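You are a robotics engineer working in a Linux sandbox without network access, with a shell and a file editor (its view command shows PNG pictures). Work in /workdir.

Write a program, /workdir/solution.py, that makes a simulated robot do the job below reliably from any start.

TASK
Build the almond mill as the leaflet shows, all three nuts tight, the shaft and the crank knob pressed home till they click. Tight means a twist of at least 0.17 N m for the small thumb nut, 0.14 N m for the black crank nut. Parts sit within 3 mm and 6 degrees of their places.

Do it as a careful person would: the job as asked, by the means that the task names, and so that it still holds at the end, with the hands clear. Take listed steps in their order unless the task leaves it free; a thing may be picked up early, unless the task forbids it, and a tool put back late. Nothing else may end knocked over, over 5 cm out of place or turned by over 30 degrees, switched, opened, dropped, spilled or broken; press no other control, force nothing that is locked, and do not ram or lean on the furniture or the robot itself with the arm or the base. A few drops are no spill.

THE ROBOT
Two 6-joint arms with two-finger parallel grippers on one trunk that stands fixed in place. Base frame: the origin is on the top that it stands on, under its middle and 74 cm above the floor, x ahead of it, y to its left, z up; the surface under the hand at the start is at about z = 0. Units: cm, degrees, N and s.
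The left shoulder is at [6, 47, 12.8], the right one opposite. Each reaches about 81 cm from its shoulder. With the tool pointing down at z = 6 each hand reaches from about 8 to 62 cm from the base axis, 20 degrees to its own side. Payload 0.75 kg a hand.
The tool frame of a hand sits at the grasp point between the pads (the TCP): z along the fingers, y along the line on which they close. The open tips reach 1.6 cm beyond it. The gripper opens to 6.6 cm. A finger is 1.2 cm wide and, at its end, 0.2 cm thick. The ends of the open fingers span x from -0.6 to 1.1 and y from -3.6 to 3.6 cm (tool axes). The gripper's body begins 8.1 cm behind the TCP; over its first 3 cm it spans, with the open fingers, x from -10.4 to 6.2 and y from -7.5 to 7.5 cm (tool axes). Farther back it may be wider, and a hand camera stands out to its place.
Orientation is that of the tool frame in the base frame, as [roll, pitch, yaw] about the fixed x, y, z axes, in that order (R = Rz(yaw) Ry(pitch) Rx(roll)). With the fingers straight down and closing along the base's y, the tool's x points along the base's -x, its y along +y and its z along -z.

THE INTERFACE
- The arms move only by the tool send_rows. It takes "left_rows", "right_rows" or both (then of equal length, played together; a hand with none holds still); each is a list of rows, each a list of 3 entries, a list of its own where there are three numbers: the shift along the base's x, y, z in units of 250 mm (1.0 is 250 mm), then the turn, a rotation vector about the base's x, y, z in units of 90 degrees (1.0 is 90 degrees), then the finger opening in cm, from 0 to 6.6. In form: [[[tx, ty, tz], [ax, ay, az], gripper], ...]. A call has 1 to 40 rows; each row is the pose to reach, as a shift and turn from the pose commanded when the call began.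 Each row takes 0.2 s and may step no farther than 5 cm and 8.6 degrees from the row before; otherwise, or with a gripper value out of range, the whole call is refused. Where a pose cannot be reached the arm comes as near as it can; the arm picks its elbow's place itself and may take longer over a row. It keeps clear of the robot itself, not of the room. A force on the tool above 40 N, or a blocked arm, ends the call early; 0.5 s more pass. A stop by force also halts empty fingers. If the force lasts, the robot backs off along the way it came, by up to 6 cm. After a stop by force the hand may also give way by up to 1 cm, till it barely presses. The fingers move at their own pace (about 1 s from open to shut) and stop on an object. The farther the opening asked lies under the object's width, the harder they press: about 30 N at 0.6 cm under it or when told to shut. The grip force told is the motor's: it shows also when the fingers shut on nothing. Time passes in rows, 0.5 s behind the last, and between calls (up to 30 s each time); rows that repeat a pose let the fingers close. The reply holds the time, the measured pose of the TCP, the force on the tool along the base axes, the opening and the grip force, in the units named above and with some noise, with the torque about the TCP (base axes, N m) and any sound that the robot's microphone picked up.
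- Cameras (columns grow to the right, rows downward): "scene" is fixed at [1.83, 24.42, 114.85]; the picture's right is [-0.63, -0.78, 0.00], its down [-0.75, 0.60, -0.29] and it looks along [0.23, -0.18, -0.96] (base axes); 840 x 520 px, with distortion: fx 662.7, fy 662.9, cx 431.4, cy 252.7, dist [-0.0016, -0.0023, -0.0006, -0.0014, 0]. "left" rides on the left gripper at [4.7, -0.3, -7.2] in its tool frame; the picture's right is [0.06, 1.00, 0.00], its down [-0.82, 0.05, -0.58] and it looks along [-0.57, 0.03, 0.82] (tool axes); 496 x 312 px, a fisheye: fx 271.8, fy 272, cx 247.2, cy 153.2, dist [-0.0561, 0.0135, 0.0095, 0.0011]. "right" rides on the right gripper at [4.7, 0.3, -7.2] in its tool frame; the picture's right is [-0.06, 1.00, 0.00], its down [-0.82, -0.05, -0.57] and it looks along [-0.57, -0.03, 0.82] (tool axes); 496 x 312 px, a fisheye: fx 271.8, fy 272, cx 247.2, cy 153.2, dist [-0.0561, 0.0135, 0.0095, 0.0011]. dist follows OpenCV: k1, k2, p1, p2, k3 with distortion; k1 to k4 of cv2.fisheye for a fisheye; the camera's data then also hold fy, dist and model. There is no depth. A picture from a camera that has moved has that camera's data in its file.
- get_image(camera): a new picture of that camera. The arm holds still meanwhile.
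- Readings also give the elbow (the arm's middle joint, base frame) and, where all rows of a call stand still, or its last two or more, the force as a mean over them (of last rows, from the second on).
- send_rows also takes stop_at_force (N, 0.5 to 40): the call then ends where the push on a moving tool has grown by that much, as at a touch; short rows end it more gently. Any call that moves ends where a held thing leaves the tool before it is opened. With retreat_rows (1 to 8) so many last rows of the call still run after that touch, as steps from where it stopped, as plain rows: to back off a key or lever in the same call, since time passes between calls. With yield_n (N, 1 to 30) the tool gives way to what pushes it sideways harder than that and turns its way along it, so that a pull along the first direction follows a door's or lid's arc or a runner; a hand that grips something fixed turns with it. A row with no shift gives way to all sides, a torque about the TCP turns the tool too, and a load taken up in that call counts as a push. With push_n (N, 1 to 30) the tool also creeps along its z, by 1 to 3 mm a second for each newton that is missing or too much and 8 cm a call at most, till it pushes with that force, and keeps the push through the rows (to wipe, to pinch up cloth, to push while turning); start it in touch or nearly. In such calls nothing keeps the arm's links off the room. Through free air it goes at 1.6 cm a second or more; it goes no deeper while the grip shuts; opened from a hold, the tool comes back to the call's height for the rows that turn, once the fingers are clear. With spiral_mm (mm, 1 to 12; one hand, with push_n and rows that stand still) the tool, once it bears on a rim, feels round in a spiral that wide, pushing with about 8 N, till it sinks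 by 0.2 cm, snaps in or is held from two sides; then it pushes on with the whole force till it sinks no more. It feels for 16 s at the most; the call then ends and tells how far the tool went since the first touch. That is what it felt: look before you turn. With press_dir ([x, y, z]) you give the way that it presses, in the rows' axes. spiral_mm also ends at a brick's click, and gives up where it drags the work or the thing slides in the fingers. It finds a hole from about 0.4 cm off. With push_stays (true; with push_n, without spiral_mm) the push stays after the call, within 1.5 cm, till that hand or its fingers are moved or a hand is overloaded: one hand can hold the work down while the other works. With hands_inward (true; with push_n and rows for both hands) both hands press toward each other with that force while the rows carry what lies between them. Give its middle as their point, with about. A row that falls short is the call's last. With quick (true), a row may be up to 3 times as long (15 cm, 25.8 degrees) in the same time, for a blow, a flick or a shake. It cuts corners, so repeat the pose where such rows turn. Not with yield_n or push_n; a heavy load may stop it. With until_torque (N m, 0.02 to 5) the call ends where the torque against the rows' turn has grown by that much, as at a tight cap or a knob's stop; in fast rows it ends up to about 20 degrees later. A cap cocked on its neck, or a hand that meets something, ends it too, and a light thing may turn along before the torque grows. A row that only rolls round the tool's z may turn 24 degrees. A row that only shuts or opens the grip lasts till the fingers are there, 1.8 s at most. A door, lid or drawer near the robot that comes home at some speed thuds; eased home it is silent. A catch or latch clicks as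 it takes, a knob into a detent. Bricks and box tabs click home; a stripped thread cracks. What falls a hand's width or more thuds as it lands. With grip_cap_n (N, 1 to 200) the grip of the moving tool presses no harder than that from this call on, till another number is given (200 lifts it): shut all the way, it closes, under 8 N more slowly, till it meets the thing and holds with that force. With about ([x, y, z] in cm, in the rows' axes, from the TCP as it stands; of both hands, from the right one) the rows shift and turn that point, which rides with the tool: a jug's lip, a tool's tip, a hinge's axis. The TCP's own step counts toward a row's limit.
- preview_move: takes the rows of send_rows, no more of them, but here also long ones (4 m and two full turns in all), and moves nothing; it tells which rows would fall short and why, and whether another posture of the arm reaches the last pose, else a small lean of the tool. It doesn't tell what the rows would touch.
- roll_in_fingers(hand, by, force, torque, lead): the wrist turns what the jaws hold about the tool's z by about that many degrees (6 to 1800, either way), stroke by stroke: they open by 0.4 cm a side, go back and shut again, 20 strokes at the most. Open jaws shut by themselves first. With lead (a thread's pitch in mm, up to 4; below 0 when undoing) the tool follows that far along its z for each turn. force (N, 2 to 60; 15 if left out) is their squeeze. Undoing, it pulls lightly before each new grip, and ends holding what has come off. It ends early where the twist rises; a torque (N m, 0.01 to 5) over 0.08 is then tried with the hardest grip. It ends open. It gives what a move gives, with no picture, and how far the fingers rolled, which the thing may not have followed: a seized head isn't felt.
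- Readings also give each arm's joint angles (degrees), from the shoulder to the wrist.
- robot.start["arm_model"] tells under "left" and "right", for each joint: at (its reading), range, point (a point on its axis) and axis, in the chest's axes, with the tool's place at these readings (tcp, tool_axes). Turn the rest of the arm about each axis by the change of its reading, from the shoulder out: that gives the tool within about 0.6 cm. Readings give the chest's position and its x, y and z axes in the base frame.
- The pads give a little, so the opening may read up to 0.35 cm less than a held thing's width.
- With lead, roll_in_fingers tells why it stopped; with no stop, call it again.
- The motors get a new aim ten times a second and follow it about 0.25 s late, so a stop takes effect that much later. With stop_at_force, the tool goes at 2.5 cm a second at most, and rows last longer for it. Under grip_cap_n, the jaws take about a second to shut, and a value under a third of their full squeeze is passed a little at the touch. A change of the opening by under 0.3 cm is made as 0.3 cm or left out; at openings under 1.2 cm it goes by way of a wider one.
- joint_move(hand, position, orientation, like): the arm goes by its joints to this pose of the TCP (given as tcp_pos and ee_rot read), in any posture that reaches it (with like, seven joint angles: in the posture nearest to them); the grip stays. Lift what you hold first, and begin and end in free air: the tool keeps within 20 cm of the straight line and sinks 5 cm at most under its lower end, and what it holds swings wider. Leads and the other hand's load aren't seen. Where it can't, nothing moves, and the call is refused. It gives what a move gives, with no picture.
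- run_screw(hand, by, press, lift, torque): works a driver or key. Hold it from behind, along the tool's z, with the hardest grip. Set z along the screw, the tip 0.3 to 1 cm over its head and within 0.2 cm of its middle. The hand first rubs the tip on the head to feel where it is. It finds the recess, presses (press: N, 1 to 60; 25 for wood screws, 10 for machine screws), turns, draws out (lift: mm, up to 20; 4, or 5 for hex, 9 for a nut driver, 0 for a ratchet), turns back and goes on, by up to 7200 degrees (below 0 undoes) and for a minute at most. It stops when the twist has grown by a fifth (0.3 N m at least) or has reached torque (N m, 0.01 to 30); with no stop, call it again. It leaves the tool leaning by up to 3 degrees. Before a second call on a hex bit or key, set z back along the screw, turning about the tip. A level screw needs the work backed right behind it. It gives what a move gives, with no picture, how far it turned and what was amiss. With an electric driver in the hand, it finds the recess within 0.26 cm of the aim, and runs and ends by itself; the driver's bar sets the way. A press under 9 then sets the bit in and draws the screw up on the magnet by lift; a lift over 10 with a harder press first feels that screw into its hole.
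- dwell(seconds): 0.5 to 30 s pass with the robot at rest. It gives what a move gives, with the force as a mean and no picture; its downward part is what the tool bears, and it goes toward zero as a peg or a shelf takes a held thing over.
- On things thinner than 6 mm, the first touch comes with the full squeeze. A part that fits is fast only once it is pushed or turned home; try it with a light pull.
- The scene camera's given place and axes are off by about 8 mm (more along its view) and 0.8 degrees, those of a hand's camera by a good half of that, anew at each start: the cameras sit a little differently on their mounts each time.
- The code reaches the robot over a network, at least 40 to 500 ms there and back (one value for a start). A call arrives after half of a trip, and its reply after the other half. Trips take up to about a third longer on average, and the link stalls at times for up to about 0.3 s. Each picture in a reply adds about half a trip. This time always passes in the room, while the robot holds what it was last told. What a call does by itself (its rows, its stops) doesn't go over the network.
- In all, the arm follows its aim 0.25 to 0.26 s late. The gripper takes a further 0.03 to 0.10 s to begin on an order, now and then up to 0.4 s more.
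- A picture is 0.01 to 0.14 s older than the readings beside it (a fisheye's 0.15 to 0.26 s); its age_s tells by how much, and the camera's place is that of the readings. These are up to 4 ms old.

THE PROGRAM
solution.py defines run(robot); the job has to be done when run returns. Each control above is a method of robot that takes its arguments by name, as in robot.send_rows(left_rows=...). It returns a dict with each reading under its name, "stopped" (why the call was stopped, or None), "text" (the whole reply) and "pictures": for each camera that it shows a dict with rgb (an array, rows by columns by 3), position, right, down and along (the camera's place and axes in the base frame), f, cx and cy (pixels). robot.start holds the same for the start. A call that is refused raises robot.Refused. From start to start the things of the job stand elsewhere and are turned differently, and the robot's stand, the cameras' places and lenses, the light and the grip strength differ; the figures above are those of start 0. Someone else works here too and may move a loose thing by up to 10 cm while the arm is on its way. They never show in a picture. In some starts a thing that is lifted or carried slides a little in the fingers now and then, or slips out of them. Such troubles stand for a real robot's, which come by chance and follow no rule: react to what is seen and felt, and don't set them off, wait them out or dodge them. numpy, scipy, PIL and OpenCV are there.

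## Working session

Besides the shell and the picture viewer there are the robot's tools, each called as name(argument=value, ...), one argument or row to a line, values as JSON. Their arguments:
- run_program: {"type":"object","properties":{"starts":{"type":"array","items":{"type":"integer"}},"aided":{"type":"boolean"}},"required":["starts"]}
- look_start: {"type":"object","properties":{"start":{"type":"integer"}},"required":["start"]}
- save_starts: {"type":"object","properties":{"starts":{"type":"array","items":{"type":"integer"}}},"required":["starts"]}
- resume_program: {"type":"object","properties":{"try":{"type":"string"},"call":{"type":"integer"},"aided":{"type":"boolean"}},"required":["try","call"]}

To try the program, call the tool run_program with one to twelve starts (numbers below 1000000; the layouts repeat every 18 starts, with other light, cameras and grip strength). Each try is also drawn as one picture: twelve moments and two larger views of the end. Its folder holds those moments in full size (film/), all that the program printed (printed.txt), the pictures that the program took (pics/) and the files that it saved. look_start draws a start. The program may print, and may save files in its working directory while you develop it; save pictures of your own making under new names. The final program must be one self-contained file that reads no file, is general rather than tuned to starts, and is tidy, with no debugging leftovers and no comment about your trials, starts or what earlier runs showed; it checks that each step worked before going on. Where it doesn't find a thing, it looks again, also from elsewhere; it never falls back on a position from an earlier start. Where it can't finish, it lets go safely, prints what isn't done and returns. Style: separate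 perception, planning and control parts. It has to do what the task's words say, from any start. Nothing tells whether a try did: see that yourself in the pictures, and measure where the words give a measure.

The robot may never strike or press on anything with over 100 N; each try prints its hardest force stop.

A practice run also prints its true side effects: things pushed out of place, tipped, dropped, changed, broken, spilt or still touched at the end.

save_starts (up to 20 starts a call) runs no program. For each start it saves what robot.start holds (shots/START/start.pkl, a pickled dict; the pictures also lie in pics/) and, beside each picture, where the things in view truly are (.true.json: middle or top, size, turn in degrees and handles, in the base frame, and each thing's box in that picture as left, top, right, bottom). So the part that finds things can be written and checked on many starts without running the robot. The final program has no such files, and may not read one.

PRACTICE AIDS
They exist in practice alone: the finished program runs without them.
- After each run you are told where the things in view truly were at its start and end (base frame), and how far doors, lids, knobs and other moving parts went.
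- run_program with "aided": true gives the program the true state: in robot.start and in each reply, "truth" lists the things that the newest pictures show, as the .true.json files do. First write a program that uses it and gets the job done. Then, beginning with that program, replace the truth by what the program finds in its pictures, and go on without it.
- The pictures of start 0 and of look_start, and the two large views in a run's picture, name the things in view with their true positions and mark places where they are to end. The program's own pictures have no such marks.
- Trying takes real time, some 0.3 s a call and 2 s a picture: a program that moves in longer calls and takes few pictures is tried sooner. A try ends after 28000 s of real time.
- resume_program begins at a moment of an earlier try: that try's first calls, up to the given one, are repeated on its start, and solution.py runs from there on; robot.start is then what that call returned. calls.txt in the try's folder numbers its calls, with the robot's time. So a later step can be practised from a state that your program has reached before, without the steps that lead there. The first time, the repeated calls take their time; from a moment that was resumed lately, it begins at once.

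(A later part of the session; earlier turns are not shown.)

```bash
cd /workdir/dev; cat src/30_plan.py src/17_parts.py src/18_leaflet.py
```

```text
# ======================================================================================
# PLANNING
# ======================================================================================

FARTHEST = 0.985
# How far arm and hand may stand out sideways beyond the shoulder, where no camera looks.
OVERHANG = 11.5
FITTER = "left"
TILTS = (0, 7, -7, 15, -15, 25, -25, 35, -35, 45, -45)


@dataclass
class Choice:
    """A grip with its tilt, the tool's pose for it, and how much speaks against it."""

    cost: float
    hand: str
    grip: Grip
    tilt: float
    tool: np.ndarray

    @property
    def stance(self):
        """The tool's pose in the part's axes."""
        return self.grip.tool(self.tilt)


NO_CHOICE = Choice(np.inf, None, None, 0, None)


class Planner:
    """Chooses grips, places and ways that the arms reach and that touch nothing."""

    def __init__(self, kinematics, things):
        self.kinematics, self.things = kinematics, things
        self.clutter = lambda points: np.zeros(len(points))

    def posture_cost(self, hand, tool):
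        arm = self.kinematics[hand]
        angles = arm.solve(tool)
        if angles is None:
            return np.inf
        room = np.minimum(angles - arm.limits[:, 0], arm.limits[:, 1] - angles)
        stretch = norm(arm.wrist(tool)) / (arm.upper + arm.fore)
        if (room.min() < 5 or stretch > FARTHEST or angles[4] < 15 or abs(angles[3]) > 100
                or max(arm.overhang(angles), arm.hand_overhang(tool)) > OVERHANG):
            return np.inf
        return (max(0, stretch - 0.89) ** 2 * 400 + max(0, 35 - angles[4]) / 20
                + max(0, 20 - room.min()) / 15 + abs(angles[5]) / 400 + abs(angles[3]) / 200
                + max(0, arm.overhang(angles) - OVERHANG + 2) / 2)

    def contact_cost(self, points, margin, ignored=()):
        """Grows as the points come nearer than the margin to a thing."""
        gaps = []
        for thing in self.things:
            shape, pose = thing.body
            near = norm(points[:, :2] - pose[:2, 3]) < shape.radius + margin + 1
            if near.any() and thing not in ignored:
                gaps.append(shape.clearance(apply(inverse(pose), points[near])).min())
        return float(np.sum(np.maximum(0, 1 - np.array(gaps) / margin) ** 2))

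    def tool_cost(self, hand, tool, opening, rise, ignored=()):
        """What speaks against a tool pose and against the way straight up from it."""
        cost = max(self.posture_cost(hand, tool), self.posture_cost(hand, raised(tool, rise)))
        if not np.isfinite(cost):
            return cost
        body, fingers = apply(tool, HAND_POINTS), apply(tool, both_fingers(FINGER_POINTS, opening))
        mill = [thing for thing in self.things if thing.fitted]
        return (cost + 6 * self.contact_cost(body, 1.5, mill) + 2 * self.contact_cost(body, 0.1)
                + 3 * self.contact_cost(fingers, 0.8, [*ignored, *mill])
                + 6 * max(0, 1.5 - body[:, 2].min()) ** 2
                + 6 * self.clutter(np.vstack([body, fingers])).max())

    def best_turn(self, hand, kind, pose, held, opening, rise, ignored=(), liking=None):
        """The best tool pose, with its cost, among the turns that leave a part looking alike."""
        options = []
        for yaw in np.arange(0, 360, kind.period or 15):
            tool = pose @ turn_z(yaw) @ held
            cost = self.tool_cost(hand, tool, opening, rise, ignored)
            options.append((cost + (liking(tool) if liking else 0), tool))
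        return min(options, key=first)

    def transfer(self, hand, thing, goal, rise, tilt_cost=0.12):
        """The best grip with which one hand takes a thing from its place to a goal."""
        best = NO_CHOICE
        for tilt, grip in itertools.product(TILTS, thing.kind.grips):
            cost = abs(tilt) * tilt_cost
            if cost < best.cost:
                held = grip.tool(tilt)
                taking, tool = self.best_turn(hand, thing.kind, thing.pose, held, grip.opening,
                                              4.0, [thing])
                cost += taking
            if cost < best.cost:
                cost += self.best_turn(hand, thing.kind, goal, held, grip.width + 0.8, rise,
                                       [thing])[0]
            if cost < best.cost:
                best = Choice(cost, hand, grip, tilt, tool)
        return best

    def free_spots(self, thing, hand):
        """Places where a hand can set a thing down for the fitting hand, the best first."""
        spots = np.array([(x, y, 0.0) for x in range(14, 46, 2) for y in range(-8, 46, 2)])
        shape, room = thing.kind.shape, np.full(len(spots), 5.0)
        radius = norm(shape.hull[:, :2] - shape.middle[:2]).max()
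        for other in self.things:
            if other is not thing:
                clearance = other.kind.shape.clearance(apply(inverse(other.pose), spots + UP / 2))
                room = np.minimum(room, clearance - radius - min(other.kind.shape.height, 10) / 4)
        reaches = np.array([norm(spots[:, :2] - self.kinematics[name].shoulder[:2])
                            for name in (hand, FITTER)])
        costs = (norm(spots - thing.pose[:3, 3]) / 15 + (5 - room) ** 2 / 5
                 + np.maximum(0, np.abs(reaches - 43) - 11).sum(0))
        usable = (room > 0) & (self.clutter(spots) < 0.1)
        while usable.any():
            spot = spots[np.where(usable, costs, np.inf).argmin()]
            usable &= norm(spots - spot) > 4
            yield upright(spot, yaw_of(thing.pose)) @ shift(*-shape.middle[:2])

    def staging(self, thing):
        """A choice and a free place that bring a thing to where the fitting hand can take it."""
        best = (np.inf, NO_CHOICE, None)
        for rank, *spots in zip(range(4), *(self.free_spots(thing, hand) for hand in HANDS)):
            for hand, spot in zip(HANDS, spots) if best[0] > rank else ():
                choice = self.transfer(hand, thing, spot, 3.0, tilt_cost=0.05)
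                best = min(best, (choice.cost + 0.3 * rank, choice, spot), key=first)
        return best[1:]

    def delivery(self, thing, goal, rise):
        """How to take a thing toward its goal: a choice, and a place if it has to stop between."""
        direct = self.transfer(FITTER, thing, goal, rise)
        if direct.cost > 0.8 and thing.pose[2, 3] < 0.3:
            staged, spot = self.staging(thing)
            if np.isfinite(staged.cost):
                second = self.transfer(FITTER, Thing(thing.kind, spot), goal, rise)
                if staged.cost + second.cost + 0.5 < direct.cost:
                    return staged, spot
        return direct, None

    def slide(self, base):
        """A post by which to draw the base nearer, and the shift; none if it stands near enough."""
        arm = self.kinematics[FITTER]
        posts = sorted((base.pose @ shift(x, y) for x in (-5.3, 5.3) for y in (-5.3, 5.3)),
                       key=lambda post: norm(post[:3, 3] - arm.shoulder))
        if norm(arm.wrist(raised(posts[-1] @ DOWN, 10))) < 0.955 * (arm.upper + arm.fore):
            return None, None
        toward = unit((arm.shoulder - base.pose[:3, 3]) * (1, 1, 0))
        foot = apply(base.pose, _grid(((-7.8, 7.8), (-7.8, 7.8), (0.5, 0.5)), 0.8))
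        shifts = [length * apply(turn_z(angle), toward)
                  for length in (3.8, 3.2, 2.6, 2.0) for angle in range(-45, 46, 15)]
        best = max(shifts, key=lambda step: step @ toward - 4 * self.contact_cost(foot + step, 1.5, [base]))
        return Thing(POST, posts[0]), shift(*best)

    def vantage(self, hands, point, distance, liking=None):
        """A hand and a tool pose from which its camera has a point between the open fingers."""
        best = (np.inf, None, None)
        for tilt, hand, yaw in itertools.product((10, -10, 30, -25), hands, range(0, 360, 20)):
            tool = shift(*point) @ turn_z(yaw) @ turn_y(tilt) @ DOWN @ shift(0.4 * distance - 3, 0, -distance)
            cost = abs(tilt - 10) / 40 + (liking(tool) if liking else 0)
            if cost < best[0]:
                best = min(best, (cost + self.tool_cost(hand, tool, WIDEST, 0), hand, tool),
                           key=first)
        return best[1:]

    def overview(self, hand, tool, turns=(75, -75, 45, -45, 0)):
        """A pose above a tool pose at which the open hand, turned aside, is clear of all things."""
        options = []
        for turn, rise in itertools.product(turns, np.arange(3, 13, 1.5)):
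            pose = self.within_reach(hand, raised(tool, rise) @ turn_z(turn))
            points = apply(pose, np.vstack([both_fingers(FINGER_POINTS, WIDEST), HAND_POINTS]))
            options.append((self.contact_cost(points, 1.5) + self.clutter(points).max() + rise / 100
                            - abs(turn) / 400 + min(self.posture_cost(hand, pose), 20) / 10, pose))
        return min(options, key=first)[1]

    def twist_range(self, hand, tool, opening):
        """The longest span of the last joint's angles in which the hand touches nothing."""
        arm = self.kinematics[hand]
        angles = arm.solve(tool)

        def free(twist_angle):
            points = apply(arm.forward(np.r_[angles[:5], twist_angle]),
                           np.vstack([HAND_POINTS, both_fingers(FINGER_ROOT, opening)]))
            return self.contact_cost(points, 1.0) == 0

        twists = np.linspace(*(arm.limits[5] + (22, -22)), 32)
        span = max((list(run) for clear, run in itertools.groupby(twists, free) if clear),
                   key=len, default=twists)
        return span[0], span[-1]

    def within_reach(self, hand, tool):
        """The pose, moved level to or from the shoulder as far as the arm needs it."""
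        arm = self.kinematics[hand]
        wrist = arm.wrist(tool)
        allowed = np.sqrt(max((FARTHEST * (arm.upper + arm.fore)) ** 2 - wrist[2] ** 2, 1))
        tool = shift(*unit(wrist[:2]) * min(0, allowed - norm(wrist[:2]))) @ tool
        while (angles := arm.solve(tool))[1] < 0 and arm.overhang(angles) > OVERHANG:
            tool = shift(*unit(wrist[:2]) / 2) @ tool
        return shift(y=np.sign(arm.shoulder[1]) * min(0, OVERHANG - arm.hand_overhang(tool))) @ tool

    def route(self, hand, start, end, opening, load=None, ignored=()):
        """Poses that lead up, across and down; load: points carried, in the tool's axes."""
        arm = self.kinematics[hand]
        points = np.vstack([HAND_POINTS[::3], both_fingers(FINGER_POINTS[::2], opening)]
                           + ([] if load is None else [load]))
        options = []
        lowest = min(start[2, 3], end[2, 3])
        for level in np.arange(lowest, max(lowest + 4, 36), 2.5):
            ends = [[self.within_reach(hand, raised(pose, rise))
                     for rise in np.linspace(0, max(0, level - pose[2, 3]), 6)]
                    for pose in (start, end)]
            here, there = (arm.solve(column[-1]) for column in ends)
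            count = int(np.abs((there - here) * (1, 1, 1, 0.5, 0.5, 0.3)).max() / 2.5) + 3
            across = [self.within_reach(hand, arm.forward(angles))
                      for angles in np.linspace(here, there, count)]
            swept = np.vstack([apply(pose, points) for pose in across])
            cost = (self.contact_cost(swept, 3.0, ignored) + self.clutter(swept).max()
                    + max(0, 3 - swept[:, 2].min()))
            options.append((cost + 0.004 * level, ends[0] + across + ends[1][::-1]))
            if cost < 0.01:
                break
        return min(options, key=first)[1]


@dataclass(frozen=True)
class Grip:
    """A way to hold a part: where the pads meet it, and how the tool stands there."""

    point: tuple
    width: float
    yaw: float = 0.0
    lean: float = 0.0
    spare: float = 1.6

    @property
    def opening(self):
        return min(WIDEST, self.width + self.spare)

    def tool(self, tilt):
        """The tool's pose in the part's axes, tilted about the line on which it closes."""
        sink = 0.6 * np.cos(np.radians(tilt)) + 0.55 * abs(np.sin(np.radians(tilt))) - 0.6
        return (shift(*self.point) @ turn_z(self.yaw) @ turn_x(self.lean) @ shift(z=sink)
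                @ turn_y(-tilt) @ DOWN @ shift(*-PAD))


@dataclass(frozen=True, eq=False)
class Kind:
    """A kind of thing. period: the turn after which it looks the same; 0 if it is round."""

    name: str
    look: tuple
    shape: Shape
    period: float = 0
    grips: tuple = ()


def _base_shape():
    front = [(4.3, 4.3), (4.84, 4.3), (4.84, 4.78), (5.76, 4.78), (5.76, 4.3), (6.3, 4.3),
             (6.3, 6.3), (4.3, 6.3)]
    back = front + [(4.3, 5.76), (4.78, 5.76), (4.78, 4.84), (4.3, 4.84)]
    posts = [Prism(np.array(back if y > 0 else front) * (x, y), 1.6, 6.6)
             for x in (-1, 1) for y in (-1, 1)]
    studs = [Lathe([(0, 6.6), (0.29, 6.6), (0.29, 8.85), (0, 8.85)], a, a) for a in (-5.5, 5.5)]
    return Shape(block(-7.72, 7.72, -7.72, 7.72, 0.35, 1.6), *posts, *studs)


def _drawer_shape():
    walls = [(-4.1, -4.7), (-3.6, -4.7), (-3.6, 5.0), (3.6, 5.0), (3.6, -4.7), (4.1, -4.7),
             (4.1, 5.5), (-4.1, 5.5)]
    return Shape(Prism(walls, 0, 4.0), block(-4.1, 4.1, -5.5, -4.7, 0, 4.7),
                 block(-3.6, 3.6, -4.7, 5.0, 0, 0.5))


def _flanged(bore, neck, neck_height, radius, height):
    return Shape(Lathe([(bore, 0), (neck, 0), (neck, neck_height), (radius, neck_height),
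                        (radius, height), (bore, height)]))


def _tube(bore, radius, bottom, top):
    return Lathe([(bore, bottom), (radius, bottom), (radius, top), (bore, top)])


def _both_ways(point, width, yaw=0.0, lean=0.0, spare=1.6):
    return Grip(point, width, yaw, lean, spare), Grip(point, width, yaw + 180, -lean, spare)


# Looks from above: how much lighter, redder and yellower than the table.
BLACK, SILVER, GREEN = (-0.6, 0, -0.04), (0.1, 0, -0.02), (-0.5, -0.33, 0)
BRASS, COPPER = (-0.28, 0.18, 0.65), (-0.3, 0.33, 0.45)
BEECH, WALNUT = (-0.4, 0.24, 0.35), (-0.85, 0.2, 0.18)

BASE = Kind("mill base", BLACK, _base_shape(), 360)
PANEL = Kind("side panel", BEECH, Shape(block(-4.7, 4.7, -0.4, 0.4, 0, 5.0)), 180,
             _both_ways((0, 0, 3.8), 0.8, spare=1.3))
DRAWER = Kind("meal drawer", BEECH, _drawer_shape(), 360, _both_ways((0, -5.1, 3.8), 0.8))
DECK = Kind("green deck plate", GREEN,
            Shape(block(-6.7, 6.7, -6.7, 6.7, 0, 1.0,
                        [(5.5, 5.5, 0.33), (-5.5, -5.5, 0.33), (0, 0, 1.85)]),
                  _tube(2.36, 2.89, 1.0, 2.2), _tube(0.5, 0.86, 0.5, 1.6)), 180,
            (Grip((0, 0, 1.8), 5.8, -45),))
THUMB_NUT = Kind("small thumb nut", BRASS, _flanged(0.3, 0.6, 0.58, 1.23, 1.5),
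                 grips=(Grip((-0.2, 0, 1.0), 2.5),))
THREAD = [(0.39, height) for height in np.arange(9.9, 11.4, 0.2)]
SHAFT = Kind("mill shaft", SILVER,
             Shape(Lathe([(0, 0), (0.39, 0), *THREAD, (0.28, 11.5), (0, 11.5)])),
             grips=(Grip((0, 0, 5.0), 0.8, spare=2.0),))
CONE = Kind("cone burr", BLACK,
            Shape(Lathe([(0.44, 0), (1.4, 0), (0.9, 1.2), (0.9, 2.1), (0.44, 2.1)])),
            grips=(Grip((0, 0, 1.9), 1.8),))
RING = Kind("ring burr", BLACK, Shape(_tube(1.73, 2.28, 0, 2.2)), grips=(Grip((0, 0, 1.95), 4.6),))
WORM = Kind("feed worm", SILVER,
            Shape(Lathe([(0.44, 0.05), (1.0, 0.05), (1.0, 2.0), (0.85, 2.2), (0.44, 2.2)])),
            grips=(Grip((0, 0, 1.4), 2.0),))
HOPPER = Kind("copper hopper", COPPER,
              Shape(Lathe([(2.37, 0), (2.68, 0), (2.68, 1.37), (4.6, 4.22), (4.6, 4.8),
                           (4.23, 4.8), (4.23, 4.28), (2.37, 1.41)])),
              grips=_both_ways((0, 4.42, 4.7), 0.37))
BRIDGE = Kind("black bridge", BLACK,
              Shape(block(-5.27, 5.27, -1.2, 1.2, 0.5, 1.3, [(0, 0, 0.75)]),
                    block(-5.27, -4.78, -1.2, 1.2, 0, 0.5), block(4.78, 5.27, -1.2, 1.2, 0, 0.5)),
              180, (Grip((0, 0, 1.05), 2.4),))
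BUSH = Kind("brass bush", BRASS, _flanged(0.46, 0.68, 0.75, 1.18, 1.5),
            grips=(Grip((0, 0, 1.45), 2.35),))
CRANK = Kind("mill crank", SILVER,
             Shape(_tube(0.46, 1.14, 0, 1.17), block(0.85, 7.8, -0.78, 0.78, 0, 0.68),
                   Lathe([(0, 0.68), (0.34, 0.68), (0.34, 2.25), (0, 2.25)], 6.95)),
             360, _both_ways((2.3, 0, 0.75), 1.6))
SPACER = Kind("copper spacer", COPPER, Shape(_tube(0.47, 1.08, 0, 0.8)), grips=(Grip((0, 0, 0.75), 2.2),))
CRANK_NUT = Kind("black crank nut", BLACK, _flanged(0.44, 0.78, 0.58, 1.38, 1.45),
                 grips=(Grip((-0.2, 0, 1.0), 2.8),))
KNOB = Kind("crank knob", WALNUT,
            Shape(Lathe([(0, 0), (1.07, 0), (1.07, 1.6), (1.38, 2.07), (1.38, 3.08), (0.9, 3.6),
                         (0, 3.6)])),
            grips=(Grip((0, 0, 2.55), 2.8),))
POST = Kind("corner post", BLACK, Shape(block(-1, 1, -1, 1, 1.6, 6.6)), 90, (Grip((0, 0, 4), 2.0),))
RACK = Kind("panel rack", BEECH,
            Shape(*(block(-3.5, 3.5, a, b, 0, 1.4)
                    for a, b in ((-5.6, -4.53), (-3.47, -0.53), (0.53, 3.47), (4.53, 5.6)))), 180)
HOLDER = Kind("shaft holder", BEECH, Shape(_tube(0.48, 1.89, 0, 2.6)))
PEG = Kind("peg rest", BEECH, Shape(Lathe([(0, 0), (1.6, 0), (1.6, 0.4), (0.33, 0.4), (0.33, 1.15),
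                                    (0, 1.15)])))
MAST = Kind("robot's mast", BLACK, Shape(_tube(0, 5.0, 0, 7), _tube(0, 3.5, 7, 60)))
STAND = Kind("arm's stand", BLACK, Shape(_tube(0, 10.3, 0, 2), _tube(0, 6.5, 2, 18)))

# Rests are found together with the parts that stand in them.
FULL_RACK = Kind("rack of panels", BEECH,
                 Shape(*RACK.shape.solids,
                       *(block(-4.7, 4.7, y - 0.4, y + 0.4, 0.4, 5.4) for y in (-4, 0, 4))), 180)
FULL_HOLDER = Kind("shaft in its holder", BEECH,
                   Shape(*HOLDER.shape.solids, _tube(0, 0.39, 0.4, 11.8)))
CONTENTS = {FULL_RACK: [(RACK, shift())] + [(PANEL, shift(0, y, 0.4)) for y in (-4, 0, 4)],
            FULL_HOLDER: [(HOLDER, shift()), (SHAFT, shift(z=0.4))]}


@dataclass(eq=False)
class Thing:
    """A thing on the table, where it was last seen."""

    kind: Kind
    pose: np.ndarray
    fitted: bool = False

    @property
    def body(self):
        return self.kind.shape, self.pose


@dataclass(frozen=True, eq=False)
class Step:
    """One step of the leaflet: a part, the part that guides it, and its seat in that one's axes.

    entry: the height above the seat at which the close fit begins.
    rise: the height above the seat at which the part is clear of the mill.
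    leeway: how far from its seat the part may be left.
    thrust: how the hand bears on the top of a part that has to click home.
    torque: the twist that makes a nut tight, in N m.
    """

    kind: Kind
    guide: Kind
    seat: np.ndarray
    entry: float
    rise: float
    leeway: float = 0.35
    thrust: Grip = None
    torque: float = 0.0


def _on_shaft(kind, height, torque=0.0):
    entry = SHAFT.shape.height - height
    return Step(kind, SHAFT, shift(z=height), entry, entry, torque=torque)


LEAFLET = [
    Step(PANEL, BASE, upright((0, 5.3, 1.6)), 5.0, 5.0),
    Step(PANEL, BASE, upright((5.3, 0, 1.6), 90), 5.0, 5.0),
    Step(PANEL, BASE, upright((-5.3, 0, 1.6), 90), 5.0, 5.0),
    Step(DRAWER, BASE, shift(0, -0.75, 1.6), 5.0, 5.0, leeway=0.12),
    Step(DECK, BASE, shift(z=6.6), 2.4, 2.4),
    Step(THUMB_NUT, DECK, shift(5.5, 5.5, 1.0), 1.25, 1.25, torque=0.17),
    Step(THUMB_NUT, DECK, shift(-5.5, -5.5, 1.0), 1.25, 1.25, torque=0.17),
    Step(SHAFT, DECK, shift(z=0.35), 1.25, 2.0, thrust=Grip((0, 0, 2.4), 0.8, spare=3.2)),
    _on_shaft(CONE, 1.25),
    Step(RING, DECK, shift(z=1.0), 1.2, 10.9),
    _on_shaft(WORM, 3.35),
    Step(HOPPER, DECK, shift(z=2.2), 1.0, 9.7),
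    Step(BRIDGE, SHAFT, shift(z=6.15), 4.85, 5.4, leeway=0.09),
    _on_shaft(BUSH, 6.72),
    _on_shaft(CRANK, 8.22),
    _on_shaft(SPACER, 9.42),
    _on_shaft(CRANK_NUT, 10.22, torque=0.14),
    Step(KNOB, CRANK, shift(6.95, 0, 0.7), 1.55, 1.55, thrust=Grip((0, 0, 4.2), 0.0)),
]
```

```bash
cd /workdir/dev; cat src/10_solids.py src/15_arm.py src/20_view.py
```

```text
class Prism:
    """A polygon drawn up from one height to another, with round holes (x, y, radius)."""

    def __init__(self, corners, bottom, top, holes=()):
        self.corners = np.array(corners, float)
        self.bottom, self.top, self.holes = bottom, top, holes
        self.sides = np.roll(self.corners, -1, 0) - self.corners

    def edges(self, eye, spacing):
        """Points along the edges, and the edges' directions there."""
        lines, rings = [], []
        for corner, side in zip(self.corners, self.sides):
            lines.append(((*corner, self.bottom), (*corner, self.top)))
            lines += [((*corner, z), (*(corner + side), z)) for z in (self.bottom, self.top)]
        for x, y, radius in self.holes:
            rings += [((x, y, z), radius) for z in (self.bottom, self.top)]
        return _sample_edges(lines, rings, spacing)

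    def crossings(self, origins, rays):
        """Distances at which the rays meet each face; NaN where they miss it."""
        offset = self.corners[None] - origins[:, None, :2]
        across = rays[:, 0:1] * self.sides[:, 1] - rays[:, 1:2] * self.sides[:, 0] + 1e-12
        far = (offset[..., 0] * self.sides[:, 1] - offset[..., 1] * self.sides[:, 0]) / across
        along = (offset[..., 0] * rays[:, 1:2] - offset[..., 1] * rays[:, 0:1]) / across
        z = origins[:, 2:] + far * rays[:, 2:]
        hit = (along >= 0) & (along <= 1) & (z >= self.bottom) & (z <= self.top)
        found = [np.where(hit, far, np.nan)]
        for level in (self.bottom, self.top):
            far = (level - origins[:, 2:]) / (rays[:, 2:] + 1e-12)
            inside = self._covers(origins[:, :2] + far * rays[:, :2])
            found.append(np.where(inside[:, None], far, np.nan))
        return np.hstack(found)

    def _covers(self, points):
        offset = points[:, None] - self.corners[None]
        share = offset[..., 1] / (self.sides[:, 1] + 1e-12)
        crossed = (share >= 0) & (share < 1) & (offset[..., 0] < share * self.sides[:, 0])
        inside = crossed.sum(1) % 2 == 1
        for x, y, radius in self.holes:
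            inside &= norm(points - (x, y)) > radius
        return inside

    def hull(self):
        return np.array([(*c, z) for c in self.corners for z in (self.bottom, self.top)])

    def excess(self, points):
        """How far the points lie outside the bounding box, along each of its axes."""
        hull = self.hull()
        return np.maximum(hull.min(0) - points, points - hull.max(0))


class Lathe:
    """A closed profile of (radius, height) points, turned about an upright axis."""

    def __init__(self, profile, x=0.0, y=0.0):
        self.profile = np.array(profile, float)
        self.centre = np.array([x, y, 0.0])
        self.steps = np.roll(self.profile, -1, 0) - self.profile

    def edges(self, eye, spacing):
        """Points along the rims and along the outline seen from the eye, with directions."""
        eye = eye - self.centre
        lines = []
        for (r, z), (dr, dz) in zip(self.profile, self.steps):
            if abs(dz) < 0.1 or r + dr / 2 < 0.01:
                continue
            cosine = (r + dr / dz * (eye[2] - z)) / max(norm(eye[:2]), 1e-6)
            for side in (-1, 1) if abs(cosine) < 1 else ():
                angle = np.arctan2(eye[1], eye[0]) + side * np.arccos(cosine)
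                out = np.array([np.cos(angle), np.sin(angle), 0.0])
                start = self.centre + out * r + UP * z
                lines.append((start, start + out * dr + UP * dz))
        rings = [(self.centre + UP * z, r) for r, z in self.profile if r > 0]
        return _sample_edges(lines, rings, spacing)

    def crossings(self, origins, rays):
        """Distances at which the rays meet each face; NaN where they miss it."""
        origins = origins - self.centre
        found = []
        for (r, z), (dr, dz) in zip(self.profile, self.steps):
            if r + dr / 2 < 0.01:
                continue
            if abs(dz) < 1e-6:
                far = (z - origins[:, 2]) / (rays[:, 2] + 1e-12)
                share = (norm(origins[:, :2] + far[:, None] * rays[:, :2]) - r) / dr
                found.append(np.where((share >= 0) & (share <= 1), far, np.nan))
                continue
            radius, growth = r + dr / dz * (origins[:, 2] - z), dr / dz * rays[:, 2]
            a = (rays[:, :2] ** 2).sum(1) - growth ** 2 + 1e-12
            b = (rays[:, :2] * origins[:, :2]).sum(1) - radius * growth
            square = b * b - a * ((origins[:, :2] ** 2).sum(1) - radius ** 2)
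            for sign in (-1, 1):
                far = (sign * np.sqrt(np.abs(square)) - b) / a
                share = (origins[:, 2] + far * rays[:, 2] - z) / dz
                found.append(np.where((square > 0) & (share >= 0) & (share <= 1), far, np.nan))
        return np.array(found).T

    def hull(self):
        return np.vstack([circle(r, 12, z) for r, z in self.profile]) + self.centre

    def excess(self, points):
        """How far the points lie outside the bounding cylinder, across and along it."""
        (radius, top), bottom = self.profile.max(0), self.profile[:, 1].min()
        return np.c_[norm(points[:, :2] - self.centre[:2]) - radius,
                     np.maximum(bottom - points[:, 2], points[:, 2] - top)]


def _sample_edges(lines, rings, spacing):
    points, directions = [], []
    for start, end in np.array(lines, float).reshape(-1, 2, 3):
        count = max(1, int(norm(end - start) / spacing))
        points.append(start + (end - start) * ((np.arange(count) + 0.5) / count)[:, None])
        directions.append(np.tile(unit(end - start), (count, 1)))
    for centre, radius in rings:
        out = circle(1.0, max(8, int(2 * np.pi * radius / spacing)))
        points.append(centre + out * radius)
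        directions.append(np.c_[-out[:, 1], out[:, 0], out[:, 2]])
    return np.vstack(points), np.vstack(directions)


def block(x0, x1, y0, y1, bottom, top, holes=()):
    return Prism([(x0, y0), (x1, y0), (x1, y1), (x0, y1)], bottom, top, holes)


class Shape:
    """Solids that make up one part; its origin is in the middle of its foot.

    focus: the middle and the radius of a ball, outside of which its edges are left out.
    """

    def __init__(self, *solids, focus=((0, 0, 0), np.inf)):
        self.solids, self.focus = solids, focus
        self.hull = np.vstack([solid.hull() for solid in solids])
        self.low, self.high = self.hull.min(0), self.hull.max(0)
        self.middle = (self.low + self.high) / 2
        self.radius = float(norm(self.hull[:, :2]).max())
        self.height = float(self.high[2])

    def edges(self, eye, spacing):
        edges = (solid.edges(eye, spacing) for solid in self.solids)
        points, directions = map(np.vstack, zip(*edges))
        keep = norm(points - self.focus[0]) < self.focus[1]
        return points[keep], directions[keep]

    def hides(self, points, eye):
        """Which of the points the shape keeps from the eye's sight."""
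        rays, reach = unit(eye - points), norm(eye - points)
        hidden = np.zeros(len(points), bool)
        near = norm(np.cross(self.middle - points, rays)) < norm(self.high - self.middle)
        for solid in self.solids:
            test = np.flatnonzero(near & ~hidden)
            if len(test):
                far = solid.crossings(points[test], rays[test])
                hidden[test] = ((far > 0.06) & (far < reach[test, None])).any(1)
        return hidden

    def clearance(self, points):
        """Each point's distance from the shape's rough bounds; below zero inside them."""
        excesses = (solid.excess(points) for solid in self.solids)
        return np.min([norm(np.maximum(e, 0)) + np.minimum(e.max(1), 0) for e in excesses], 0)


class Kinematics:
    """One arm's geometry. Its six angles: waist, shoulder, elbow, roll, pitch and twist."""

    def __init__(self, model, chest):
        points, at = np.array(model["point"]), model["at"]
        self.sign = float(np.sign(model["axis"][0][2]))
        self.shoulder = points[1] + chest
        upper = points[3] - points[1]
        self.upper, self.fore = norm(upper), norm(points[5] - points[3])
        self.hand = norm(np.array(model["tcp"]) - points[5])
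        outward = turn_z(self.sign * at[0])[:3, 0]
        self.crook = heading((upper[2], upper @ outward)) - at[1]
        self.limits = np.array(model["range"])[[0, 1, 3, 4, 5, 6]]
        self.camera = np.array([4.75, 0.3 * self.sign, -7.15])

    def angles(self, readings):
        sign = self.sign
        return np.array(readings)[[0, 1, 3, 4, 5, 6]] * (sign, 1, 1, sign, 1, sign)

    def elbow(self, angles):
        lean = turn_z(angles[0]) @ turn_y(angles[1] + self.crook)
        return self.shoulder + lean[:3, 2] * self.upper

    def overhang(self, angles):
        """How far the upper arm stands out sideways beyond its shoulder."""
        waist, lean = np.radians(angles[:2])
        return (np.sign(self.shoulder[1]) * self.upper * np.sin(lean) * np.sin(waist)
                + 4.6 * abs(np.cos(waist)) + 1.5 * abs(np.sin(waist)))

    def hand_overhang(self, pose):
        return (np.sign(self.shoulder[1]) * (apply(pose, HAND_POINTS)[:, 1] - self.shoulder[1])).max()

    def wrist(self, pose):
        """The way from the shoulder to the wrist for a tool pose."""
        return pose[:3, 3] - pose[:3, 2] * self.hand - self.shoulder

    def forward(self, angles):
        forearm = turn_z(angles[0]) @ turn_y(angles[1] + angles[2]) @ shift(z=self.fore)
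        wrist = turn_z(angles[3]) @ turn_y(angles[4]) @ turn_z(angles[5])
        return shift(*self.elbow(angles)) @ forearm @ wrist @ shift(z=self.hand)

    def solve(self, pose):
        """The angles for a tool pose, elbow up and wrist bent down; None out of reach."""
        wrist = self.wrist(pose)
        span, a, b = norm(wrist), self.upper, self.fore
        if not 5 < span < a + b:
            return None
        waist, lean = heading(wrist), heading((wrist[2], norm(wrist[:2])))
        upper = lean - np.degrees(np.arccos((a * a + span * span - b * b) / (2 * a * span)))
        fore = lean + np.degrees(np.arccos((b * b + span * span - a * a) / (2 * b * span)))
        rest = (turn_z(waist) @ turn_y(fore))[:3, :3].T @ pose[:3, :3]
        return np.array([waist, upper - self.crook, fore - upper + self.crook,
                         heading(rest[:, 2]), tilt_of(rest), heading((-rest[2, 0], rest[2, 1]))])


# One finger in the tool's axes, with y counted outward from its pad: its blade, its root,
# and the three edges that its own camera sees against the background.
FINGER_BLADE = [(-0.3, 0, 1.6), (0.82, 0, 1.6), (-0.3, 0.17, 1.6), (0.82, 0.17, 1.6),
                (-2.35, 0.6, -4.2), (-2.35, 2.6, -4.2), (2.2, 0.65, -4.2), (2.0, 2.6, -4.2),
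                (1.65, 2.05, -2.5)]
FINGER_ROOT = [(x, y, z) for y in (0.65, 2.62)
               for x, z in ((2.1, -3.9), (2.6, -4.45), (2.7, -5.2), (2.2, -7.0), (-2.2, -7.0),
                            (-2.6, -5.0), (-2.35, -4.0))]
FINGER_EDGES = [((1.61, 2.01, -2.5), (0.79, 0.17, 1.6)), ((0.79, 0.01, 1.6), (-0.16, 0, 1.6)),
                ((-0.16, 0, 1.6), (-2.31, 0.6, -4.2))]
FINGER_HULLS = [ConvexHull(points).equations for points in (FINGER_BLADE, FINGER_ROOT)]
PAD = np.array([0.2, 0.0, 1.0])
WIDEST = 6.6

# The hand behind the fingers as boxes (x, y and z ranges): rail, motor, and the two cameras.
HAND_BOXES = [((-2.6, 2.3), (-7.5, 7.5), (-11.3, -8.1)), ((-3.4, 2.0), (-2.2, 2.2), (-21, -12)),
              ((2.8, 6.2), (-1.2, 1.2), (-9.0, -6.9)), ((-10.6, -3.4), (-2.3, 2.3), (-13, -9.6))]


def _grid(box, step):
    axes = [np.linspace(low, high, int(np.ceil((high - low) / step)) + 1) for low, high in box]
    return np.array(list(itertools.product(*axes)))


HAND_POINTS = np.vstack([_grid(box, 1.8) for box in HAND_BOXES])
FINGER_POINTS = np.vstack([np.linspace(FINGER_BLADE[tip], FINGER_BLADE[root], 6)
                           for tip, root in ((0, 4), (1, 6), (2, 5), (3, 7))] + [FINGER_ROOT])


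def both_fingers(points, opening):
    """Points of one finger as those of both, in the tool's axes."""
    points = np.array(points, float) + (0, opening / 2, 0)
    return np.concatenate([points, points * (1, -1, 1)])


# ======================================================================================
# PERCEPTION
# ======================================================================================

EDGE_BINS = 8


@dataclass
class Calibration:
    """How an arm's joints and its camera truly sit, against what is read."""

    kinematics: Kinematics = None
    joints: np.ndarray = field(default_factory=lambda: np.zeros(6))
    mount: np.ndarray = field(default_factory=lambda: np.zeros(6))

    def correction(self, angles):
        """The pose that takes the tool from where it is read to where it is."""
        if self.kinematics is None:
            return np.eye(4)
        forward = self.kinematics.forward
        return forward(angles + self.joints) @ inverse(forward(angles))


class View:
    """A picture, with the camera's place and, for a hand camera, the hand's state."""

    def __init__(self, picture, calibration, angles=None, read_tool=None, opening=None):
        self.rgb = picture["rgb"]
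        self.size = np.array(self.rgb.shape[1::-1])
        self.focal = np.array([picture["f"], picture.get("fy", picture["f"])])
        self.centre = np.array([picture["cx"], picture["cy"]])
        self.distortion = np.array(picture.get("dist", np.zeros(5)), float)
        self.fisheye = picture.get("model") == "fisheye"
        axes = np.array([picture[name] for name in ("right", "down", "along")]).T
        place = picture["position"]
        if read_tool is not None:
            place = apply(read_tool, calibration.kinematics.camera)
        self.read_pose = make_pose(place, Rotation.from_matrix(axes).as_matrix())
        self.angles, self.read_tool, self.opening = angles, read_tool, opening
        self.calibrate(calibration)

    def calibrate(self, calibration):
        correction = calibration.correction(self.angles)
        self.pose = correction @ self.read_pose @ twist(calibration.mount)
        self.eye = self.pose[:3, 3]
        self.tool = None if self.read_tool is None else correction @ self.read_tool

    def project(self, points):
        local = (points - self.eye) @ self.pose[:3, :3]
        k = self.distortion
        if self.fisheye:
            radius = np.maximum(norm(local[..., :2]), 1e-9)
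            angle = np.arctan2(radius, local[..., 2])
            scale = angle * np.polyval([*k[::-1], 1], angle ** 2) / radius
            return local[..., :2] * scale[..., None] * self.focal + self.centre
        flat = local[..., :2] / np.maximum(local[..., 2:], 1e-3)
        square = (flat ** 2).sum(-1, keepdims=True)
        skew = 2 * (flat * k[[3, 2]]).sum(-1, keepdims=True)
        flat = flat * (1 + k[0] * square + k[1] * square ** 2 + skew) + square * k[[3, 2]]
        return flat * self.focal + self.centre

    def local_rays(self, pixels):
        flat = ((np.asarray(pixels, float) - self.centre) / self.focal).reshape(-1, 1, 2)
        lens = cv2.fisheye if self.fisheye else cv2
        flat = lens.undistortPoints(flat, np.eye(3), self.distortion).reshape(-1, 2)
        return unit(np.c_[flat, np.ones(len(flat))])

    def rays(self, pixels):
        return self.local_rays(pixels) @ self.pose[:3, :3].T

    def on_level(self, pixels, z):
        rays = self.rays(pixels)
        return self.eye + rays * ((z - self.eye[2]) / np.minimum(rays[:, 2:], -1e-3))

    def scale(self, point):
        """Pixels for each cm at that point."""
        return self.focal[0] / norm(point - self.eye)

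    def behind_fingers(self, points, margin=0.08):
        hidden = np.zeros(len(points), bool)
        if self.tool is None:
            return hidden
        local = apply(inverse(self.tool), np.vstack([self.eye, points]))
        for side, planes in itertools.product((-1, 1), FINGER_HULLS):
            mirrored = local * (1, side, 1) - (0, self.opening / 2, 0)
            heights = mirrored @ planes[:, :3].T + planes[:, 3] - margin
            slope = heights[1:] - heights[0] + 1e-12
            share = -heights[0] / slope
            enter = np.where(slope < 0, share, 0).max(1)
            leave = np.where(slope > 0, share, 1).min(1)
            hidden |= np.maximum(enter, 0) < np.minimum(leave, 1)
        return hidden

    def shows(self, points, margin=0.08):
        pixels = self.project(points)
        inside = ((pixels > 3) & (pixels < self.size - 4)).all(1)
        return inside & ~self.behind_fingers(points, margin)

    @cached_property
    def clear(self):
        """Mask of the pixels that the fingers leave free."""
        columns, rows = np.meshgrid(*(np.arange(1.5, n, 4) for n in self.size))
        points = self.eye + 30 * self.rays(np.c_[columns.ravel(), rows.ravel()])
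        free = ~self.behind_fingers(points, 0.15).reshape(rows.shape)
        return cv2.resize(free.astype(np.float32), tuple(self.size)) > 0.9

    def covered_by(self, things):
        """Mask of the pixels within the things' convex outlines."""
        mask = np.zeros(self.size[::-1], np.uint8)
        for shape, pose in (thing.body for thing in things):
            points = apply(pose, shape.edges(apply(inverse(pose), self.eye), 0.5)[0])
            points = points[unit(points - self.eye) @ self.pose[:3, 2] > 0.3]
            if len(points):
                cv2.fillConvexPoly(mask, cv2.convexHull(self.project(points).astype(np.int32)), 1)
        return mask > 0

    @cached_property
    def tones(self):
        """Log brightness and two log colour contrasts."""
        smooth = cv2.GaussianBlur(self.rgb.astype(np.float32), (0, 0), 0.7)
        red, green, blue = np.moveaxis(np.log(smooth + 20), 2, 0)
        return np.dstack([(red + green + blue) / 3, red - green, (red + green) / 2 - blue])

    @cached_property
    def table_tones(self):
        samples = self.tones[self.clear][::7]
        return np.median(samples[samples[:, 0] > np.percentile(samples[:, 0], 25)], axis=0)

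    @cached_property
    def gradients(self):
        return [cv2.Scharr(self.tones, cv2.CV_32F, *order) / 32 for order in ((1, 0), (0, 1))]

    @cached_property
    def faint(self):
        """The edge strength that is hardly told from the picture's grain."""
        strength = np.sqrt(sum((g ** 2).sum(2) for g in self.gradients))
        return max(0.012, 3.0 * float(np.percentile(strength[self.clear], 35)))

    @cached_property
    def edge_maps(self):
        """For each direction across an edge, how surely one runs through or by each pixel."""
        gx, gy = self.gradients
        total = (gx ** 2 + gy ** 2).sum(2) + 1e-9
        maps = []
        for angle in np.arange(EDGE_BINS) * np.pi / EDGE_BINS:
            c, s = float(np.cos(angle)), float(np.sin(angle))
            power = ((c * gx + s * gy) ** 2).sum(2)
            line = np.zeros((5, 5), np.uint8)
            dx, dy = round(2 * c), round(2 * s)
            cv2.line(line, (2 - dx, 2 - dy), (2 + dx, 2 + dy), 1)
            crest = power / (cv2.dilate(power, line) + 1e-9)
            sharp = (np.sqrt(power) - np.sqrt(cv2.erode(power, line))) ** 2
            sure = sharp / (sharp + self.faint ** 2 / 2) * crest ** 2 * (power / total) ** 3
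            maps.append(np.maximum(sure, 0.7 * cv2.dilate(sure, np.ones((3, 3), np.uint8))))
        return np.array(maps)

    def edges_across(self, pixels, normals, reach):
        """Offsets along each normal at which edges cross it, and how sure each is."""
        steps = np.arange(-reach - 1, reach + 1.1, 0.5)
        spots = (pixels[:, None] + normals[:, None] * steps[:, None]).astype(np.float32)
        along = (normals[:, None, ::-1] * (1, -1)).astype(np.float32)
        slope = sum(cv2.remap(g, spots + along * k, None, cv2.INTER_CUBIC) * n[:, None, None]
                    for g, n in zip(self.gradients, normals.T) for k in (-1, 0, 1))
        strength = norm(slope) / 3
        steepness = strength * np.exp(cv2.remap(self.tones, spots, None, cv2.INTER_CUBIC)[..., 0])
        before, here, after = steepness[:, :-2], steepness[:, 1:-1], steepness[:, 2:]
        peak = (here >= before) & (here > after)
        between = (before - after) / np.minimum(before - 2 * here + after, -1e-9) / 4
        sure = strength ** 2 / (strength ** 2 + (1.5 * self.faint) ** 2)
        return steps[1:-1] + between * peak, sure[:, 1:-1] * peak


@dataclass
class Outline:
    """The edges of a shape that a view shows: in the shape's axes and in the picture."""

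    points: np.ndarray
    pixels: np.ndarray
    normals: np.ndarray

    @cached_property
    def weights(self):
        """Points count the more, the fewer others run their way."""
        rarity = (np.abs(self.normals @ self.normals.T) > 0.85).sum(1) ** -0.6
        return rarity * len(rarity) / max(rarity.sum(), 1e-9)


def outline(view, shape, pose, others=(), spacing=3.0):
    """The edges in sight; others are (shape, pose) pairs that may stand before them."""
    eye = apply(inverse(pose), view.eye)
    points, directions = shape.edges(eye, spacing / view.scale(apply(pose, shape.middle)))
    placed = apply(pose, points)
    keep = np.flatnonzero(view.shows(placed))
    for body, place in ((shape, pose), *others):
        back = inverse(place)
        keep = keep[~body.hides(apply(back, placed[keep]), apply(back, view.eye))]
    pixels = view.project(placed[keep])
    along = unit(view.project(apply(pose, points[keep] + 0.01 * directions[keep])) - pixels)
    return Outline(points[keep], pixels, along[:, ::-1] * (1, -1))


def edge_support(view, edges, moves):
    """The share of an outline that lies on edges, for each move (moves x points x 2)."""
    angles = np.arctan2(edges.normals[:, 1], edges.normals[:, 0])
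    bins = np.rint(angles / np.pi * EDGE_BINS).astype(int) % EDGE_BINS
    spots = np.clip(np.rint(edges.pixels + moves), 0, view.size - 1).astype(np.int32)
    return view.edge_maps[bins, spots[..., 1], spots[..., 0]] @ edges.weights / (len(bins) + 8)


def pixel_motion(view, edges, pose, pivot):
    """How each outline point moves in the picture with the six motions about a pivot."""
    local = apply(inverse(pivot) @ pose, edges.points)
    moved = [apply(pivot @ twist(step), local) for step in np.eye(6) * 1e-3]
    return (view.project(np.array(moved)) - edges.pixels) / 1e-3


@dataclass
class Fit:
    """A pose found in pictures: the share of its edges seen there, and their number."""

    pose: np.ndarray
    support: float
    count: int


def refine(views, shape, pose, freedom, others=(), pivot=None, reach=4.0, carried=False):
    """Draws a shape onto the nearest edges of the views.

    freedom: how far the pose may be off, along and about the axes of the pivot, which is given
    in the shape's axes. A carried shape's pose is given in the tool's axes.
    """
    pivot = np.eye(4) if pivot is None else pivot
    stiffness = 1 / np.maximum(np.array(freedom, float), 1e-4) ** 2
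    total, support, count = np.zeros(6), 0.0, 0
    for widths in ((reach / 2, reach / 3, reach / 4), (1.0, 0.8, 0.7), (0.7, 0.6, 0.6)):
        rows = []
        for view in views:
            placed = view.tool @ pose if carried else pose
            edges = outline(view, shape, placed, others)
            if len(edges.points):
                motion = pixel_motion(view, edges, placed, placed @ pivot)
                rows.append(((motion * edges.normals).sum(2).T, edges.weights,
                             *view.edges_across(edges.pixels, edges.normals, np.ceil(reach))))
        if not rows:
            return Fit(pose, 0.0, 0)
        slopes, weights, offsets, sure = map(np.concatenate, zip(*rows))
        step = np.zeros(6)
        for width in np.repeat(widths, 3):
            belief = sure * np.exp(-0.5 * ((offsets - (slopes @ step)[:, None]) / width) ** 2)
            seen = belief.sum(1)
            aim = (belief * offsets).sum(1) / (seen + 1e-9)
            weighted = slopes.T * (seen / (seen + 0.25))
            step = np.linalg.solve(weighted @ slopes + np.diag(stiffness),
                                   weighted @ aim - stiffness * total)
        pose = pose @ pivot @ twist(step) @ inverse(pivot)
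        total += step
        near = np.abs(offsets - (slopes @ step)[:, None]) < 1.1
        count = len(slopes)
        support = float((sure * near).max(1) @ weights / (count + 8))
    return Fit(pose, support, count)


def search(views, shape, poses, offsets, others=(), carried=False, keep=1):
    """The best few of the poses, each shifted by its best offset, with their support."""
    found = []
    for pose in poses:
        support, weight = np.zeros(len(offsets)), 1e-9
        for view in views:
            frame = view.tool if carried else np.eye(4)
            edges = outline(view, shape, frame @ pose, others, spacing=4.0)
            if len(edges.points):
                pivot = frame @ shift(*pose[:3, 3])
                moves = np.tensordot(offsets, pixel_motion(view, edges, frame @ pose, pivot)[:3], 1)
                support += edge_support(view, edges, moves) * len(edges.points)
                weight += len(edges.points)
        for _ in range(keep):
            best = support.argmax()
            found.append((support[best] / weight, shift(*offsets[best]) @ pose))
            support[norm(offsets - offsets[best]) < 0.25] = 0
    return sorted(found, key=lambda entry: -entry[0])[:keep]


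def offsets_within(step, x=0.0, y=0.0, z=0.0):
    axes = [np.arange(-round(reach / step), round(reach / step) + 1) * step for reach in (x, y, z)]
    return np.array(np.meshgrid(*axes)).reshape(3, -1).T


def locate(views, shape, pose, within, turn=0.0, others=(), lift=0.03, lean=0.05):
    """Finds a standing shape within some cm and some degrees of a pose."""
    step = 1.5 / max(view.scale(pose[:3, 3]) for view in views)
    count = int(np.ceil(np.radians(turn) * shape.radius / step / 2.5))
    poses = [pose @ turn_z(yaw) for yaw in np.linspace(-turn, turn, 2 * count + 1)]
    found = search(views, shape, poses, offsets_within(step, within, within), others, keep=2)
    freedom = (1, 1, lift, lean, lean, 5 if turn else 0)
    fits = [refine(views, shape, guess, freedom, others) for _, guess in found]
    return max(fits, key=lambda fit: fit.support - 0.04 * flat_distance(fit.pose, pose))
```

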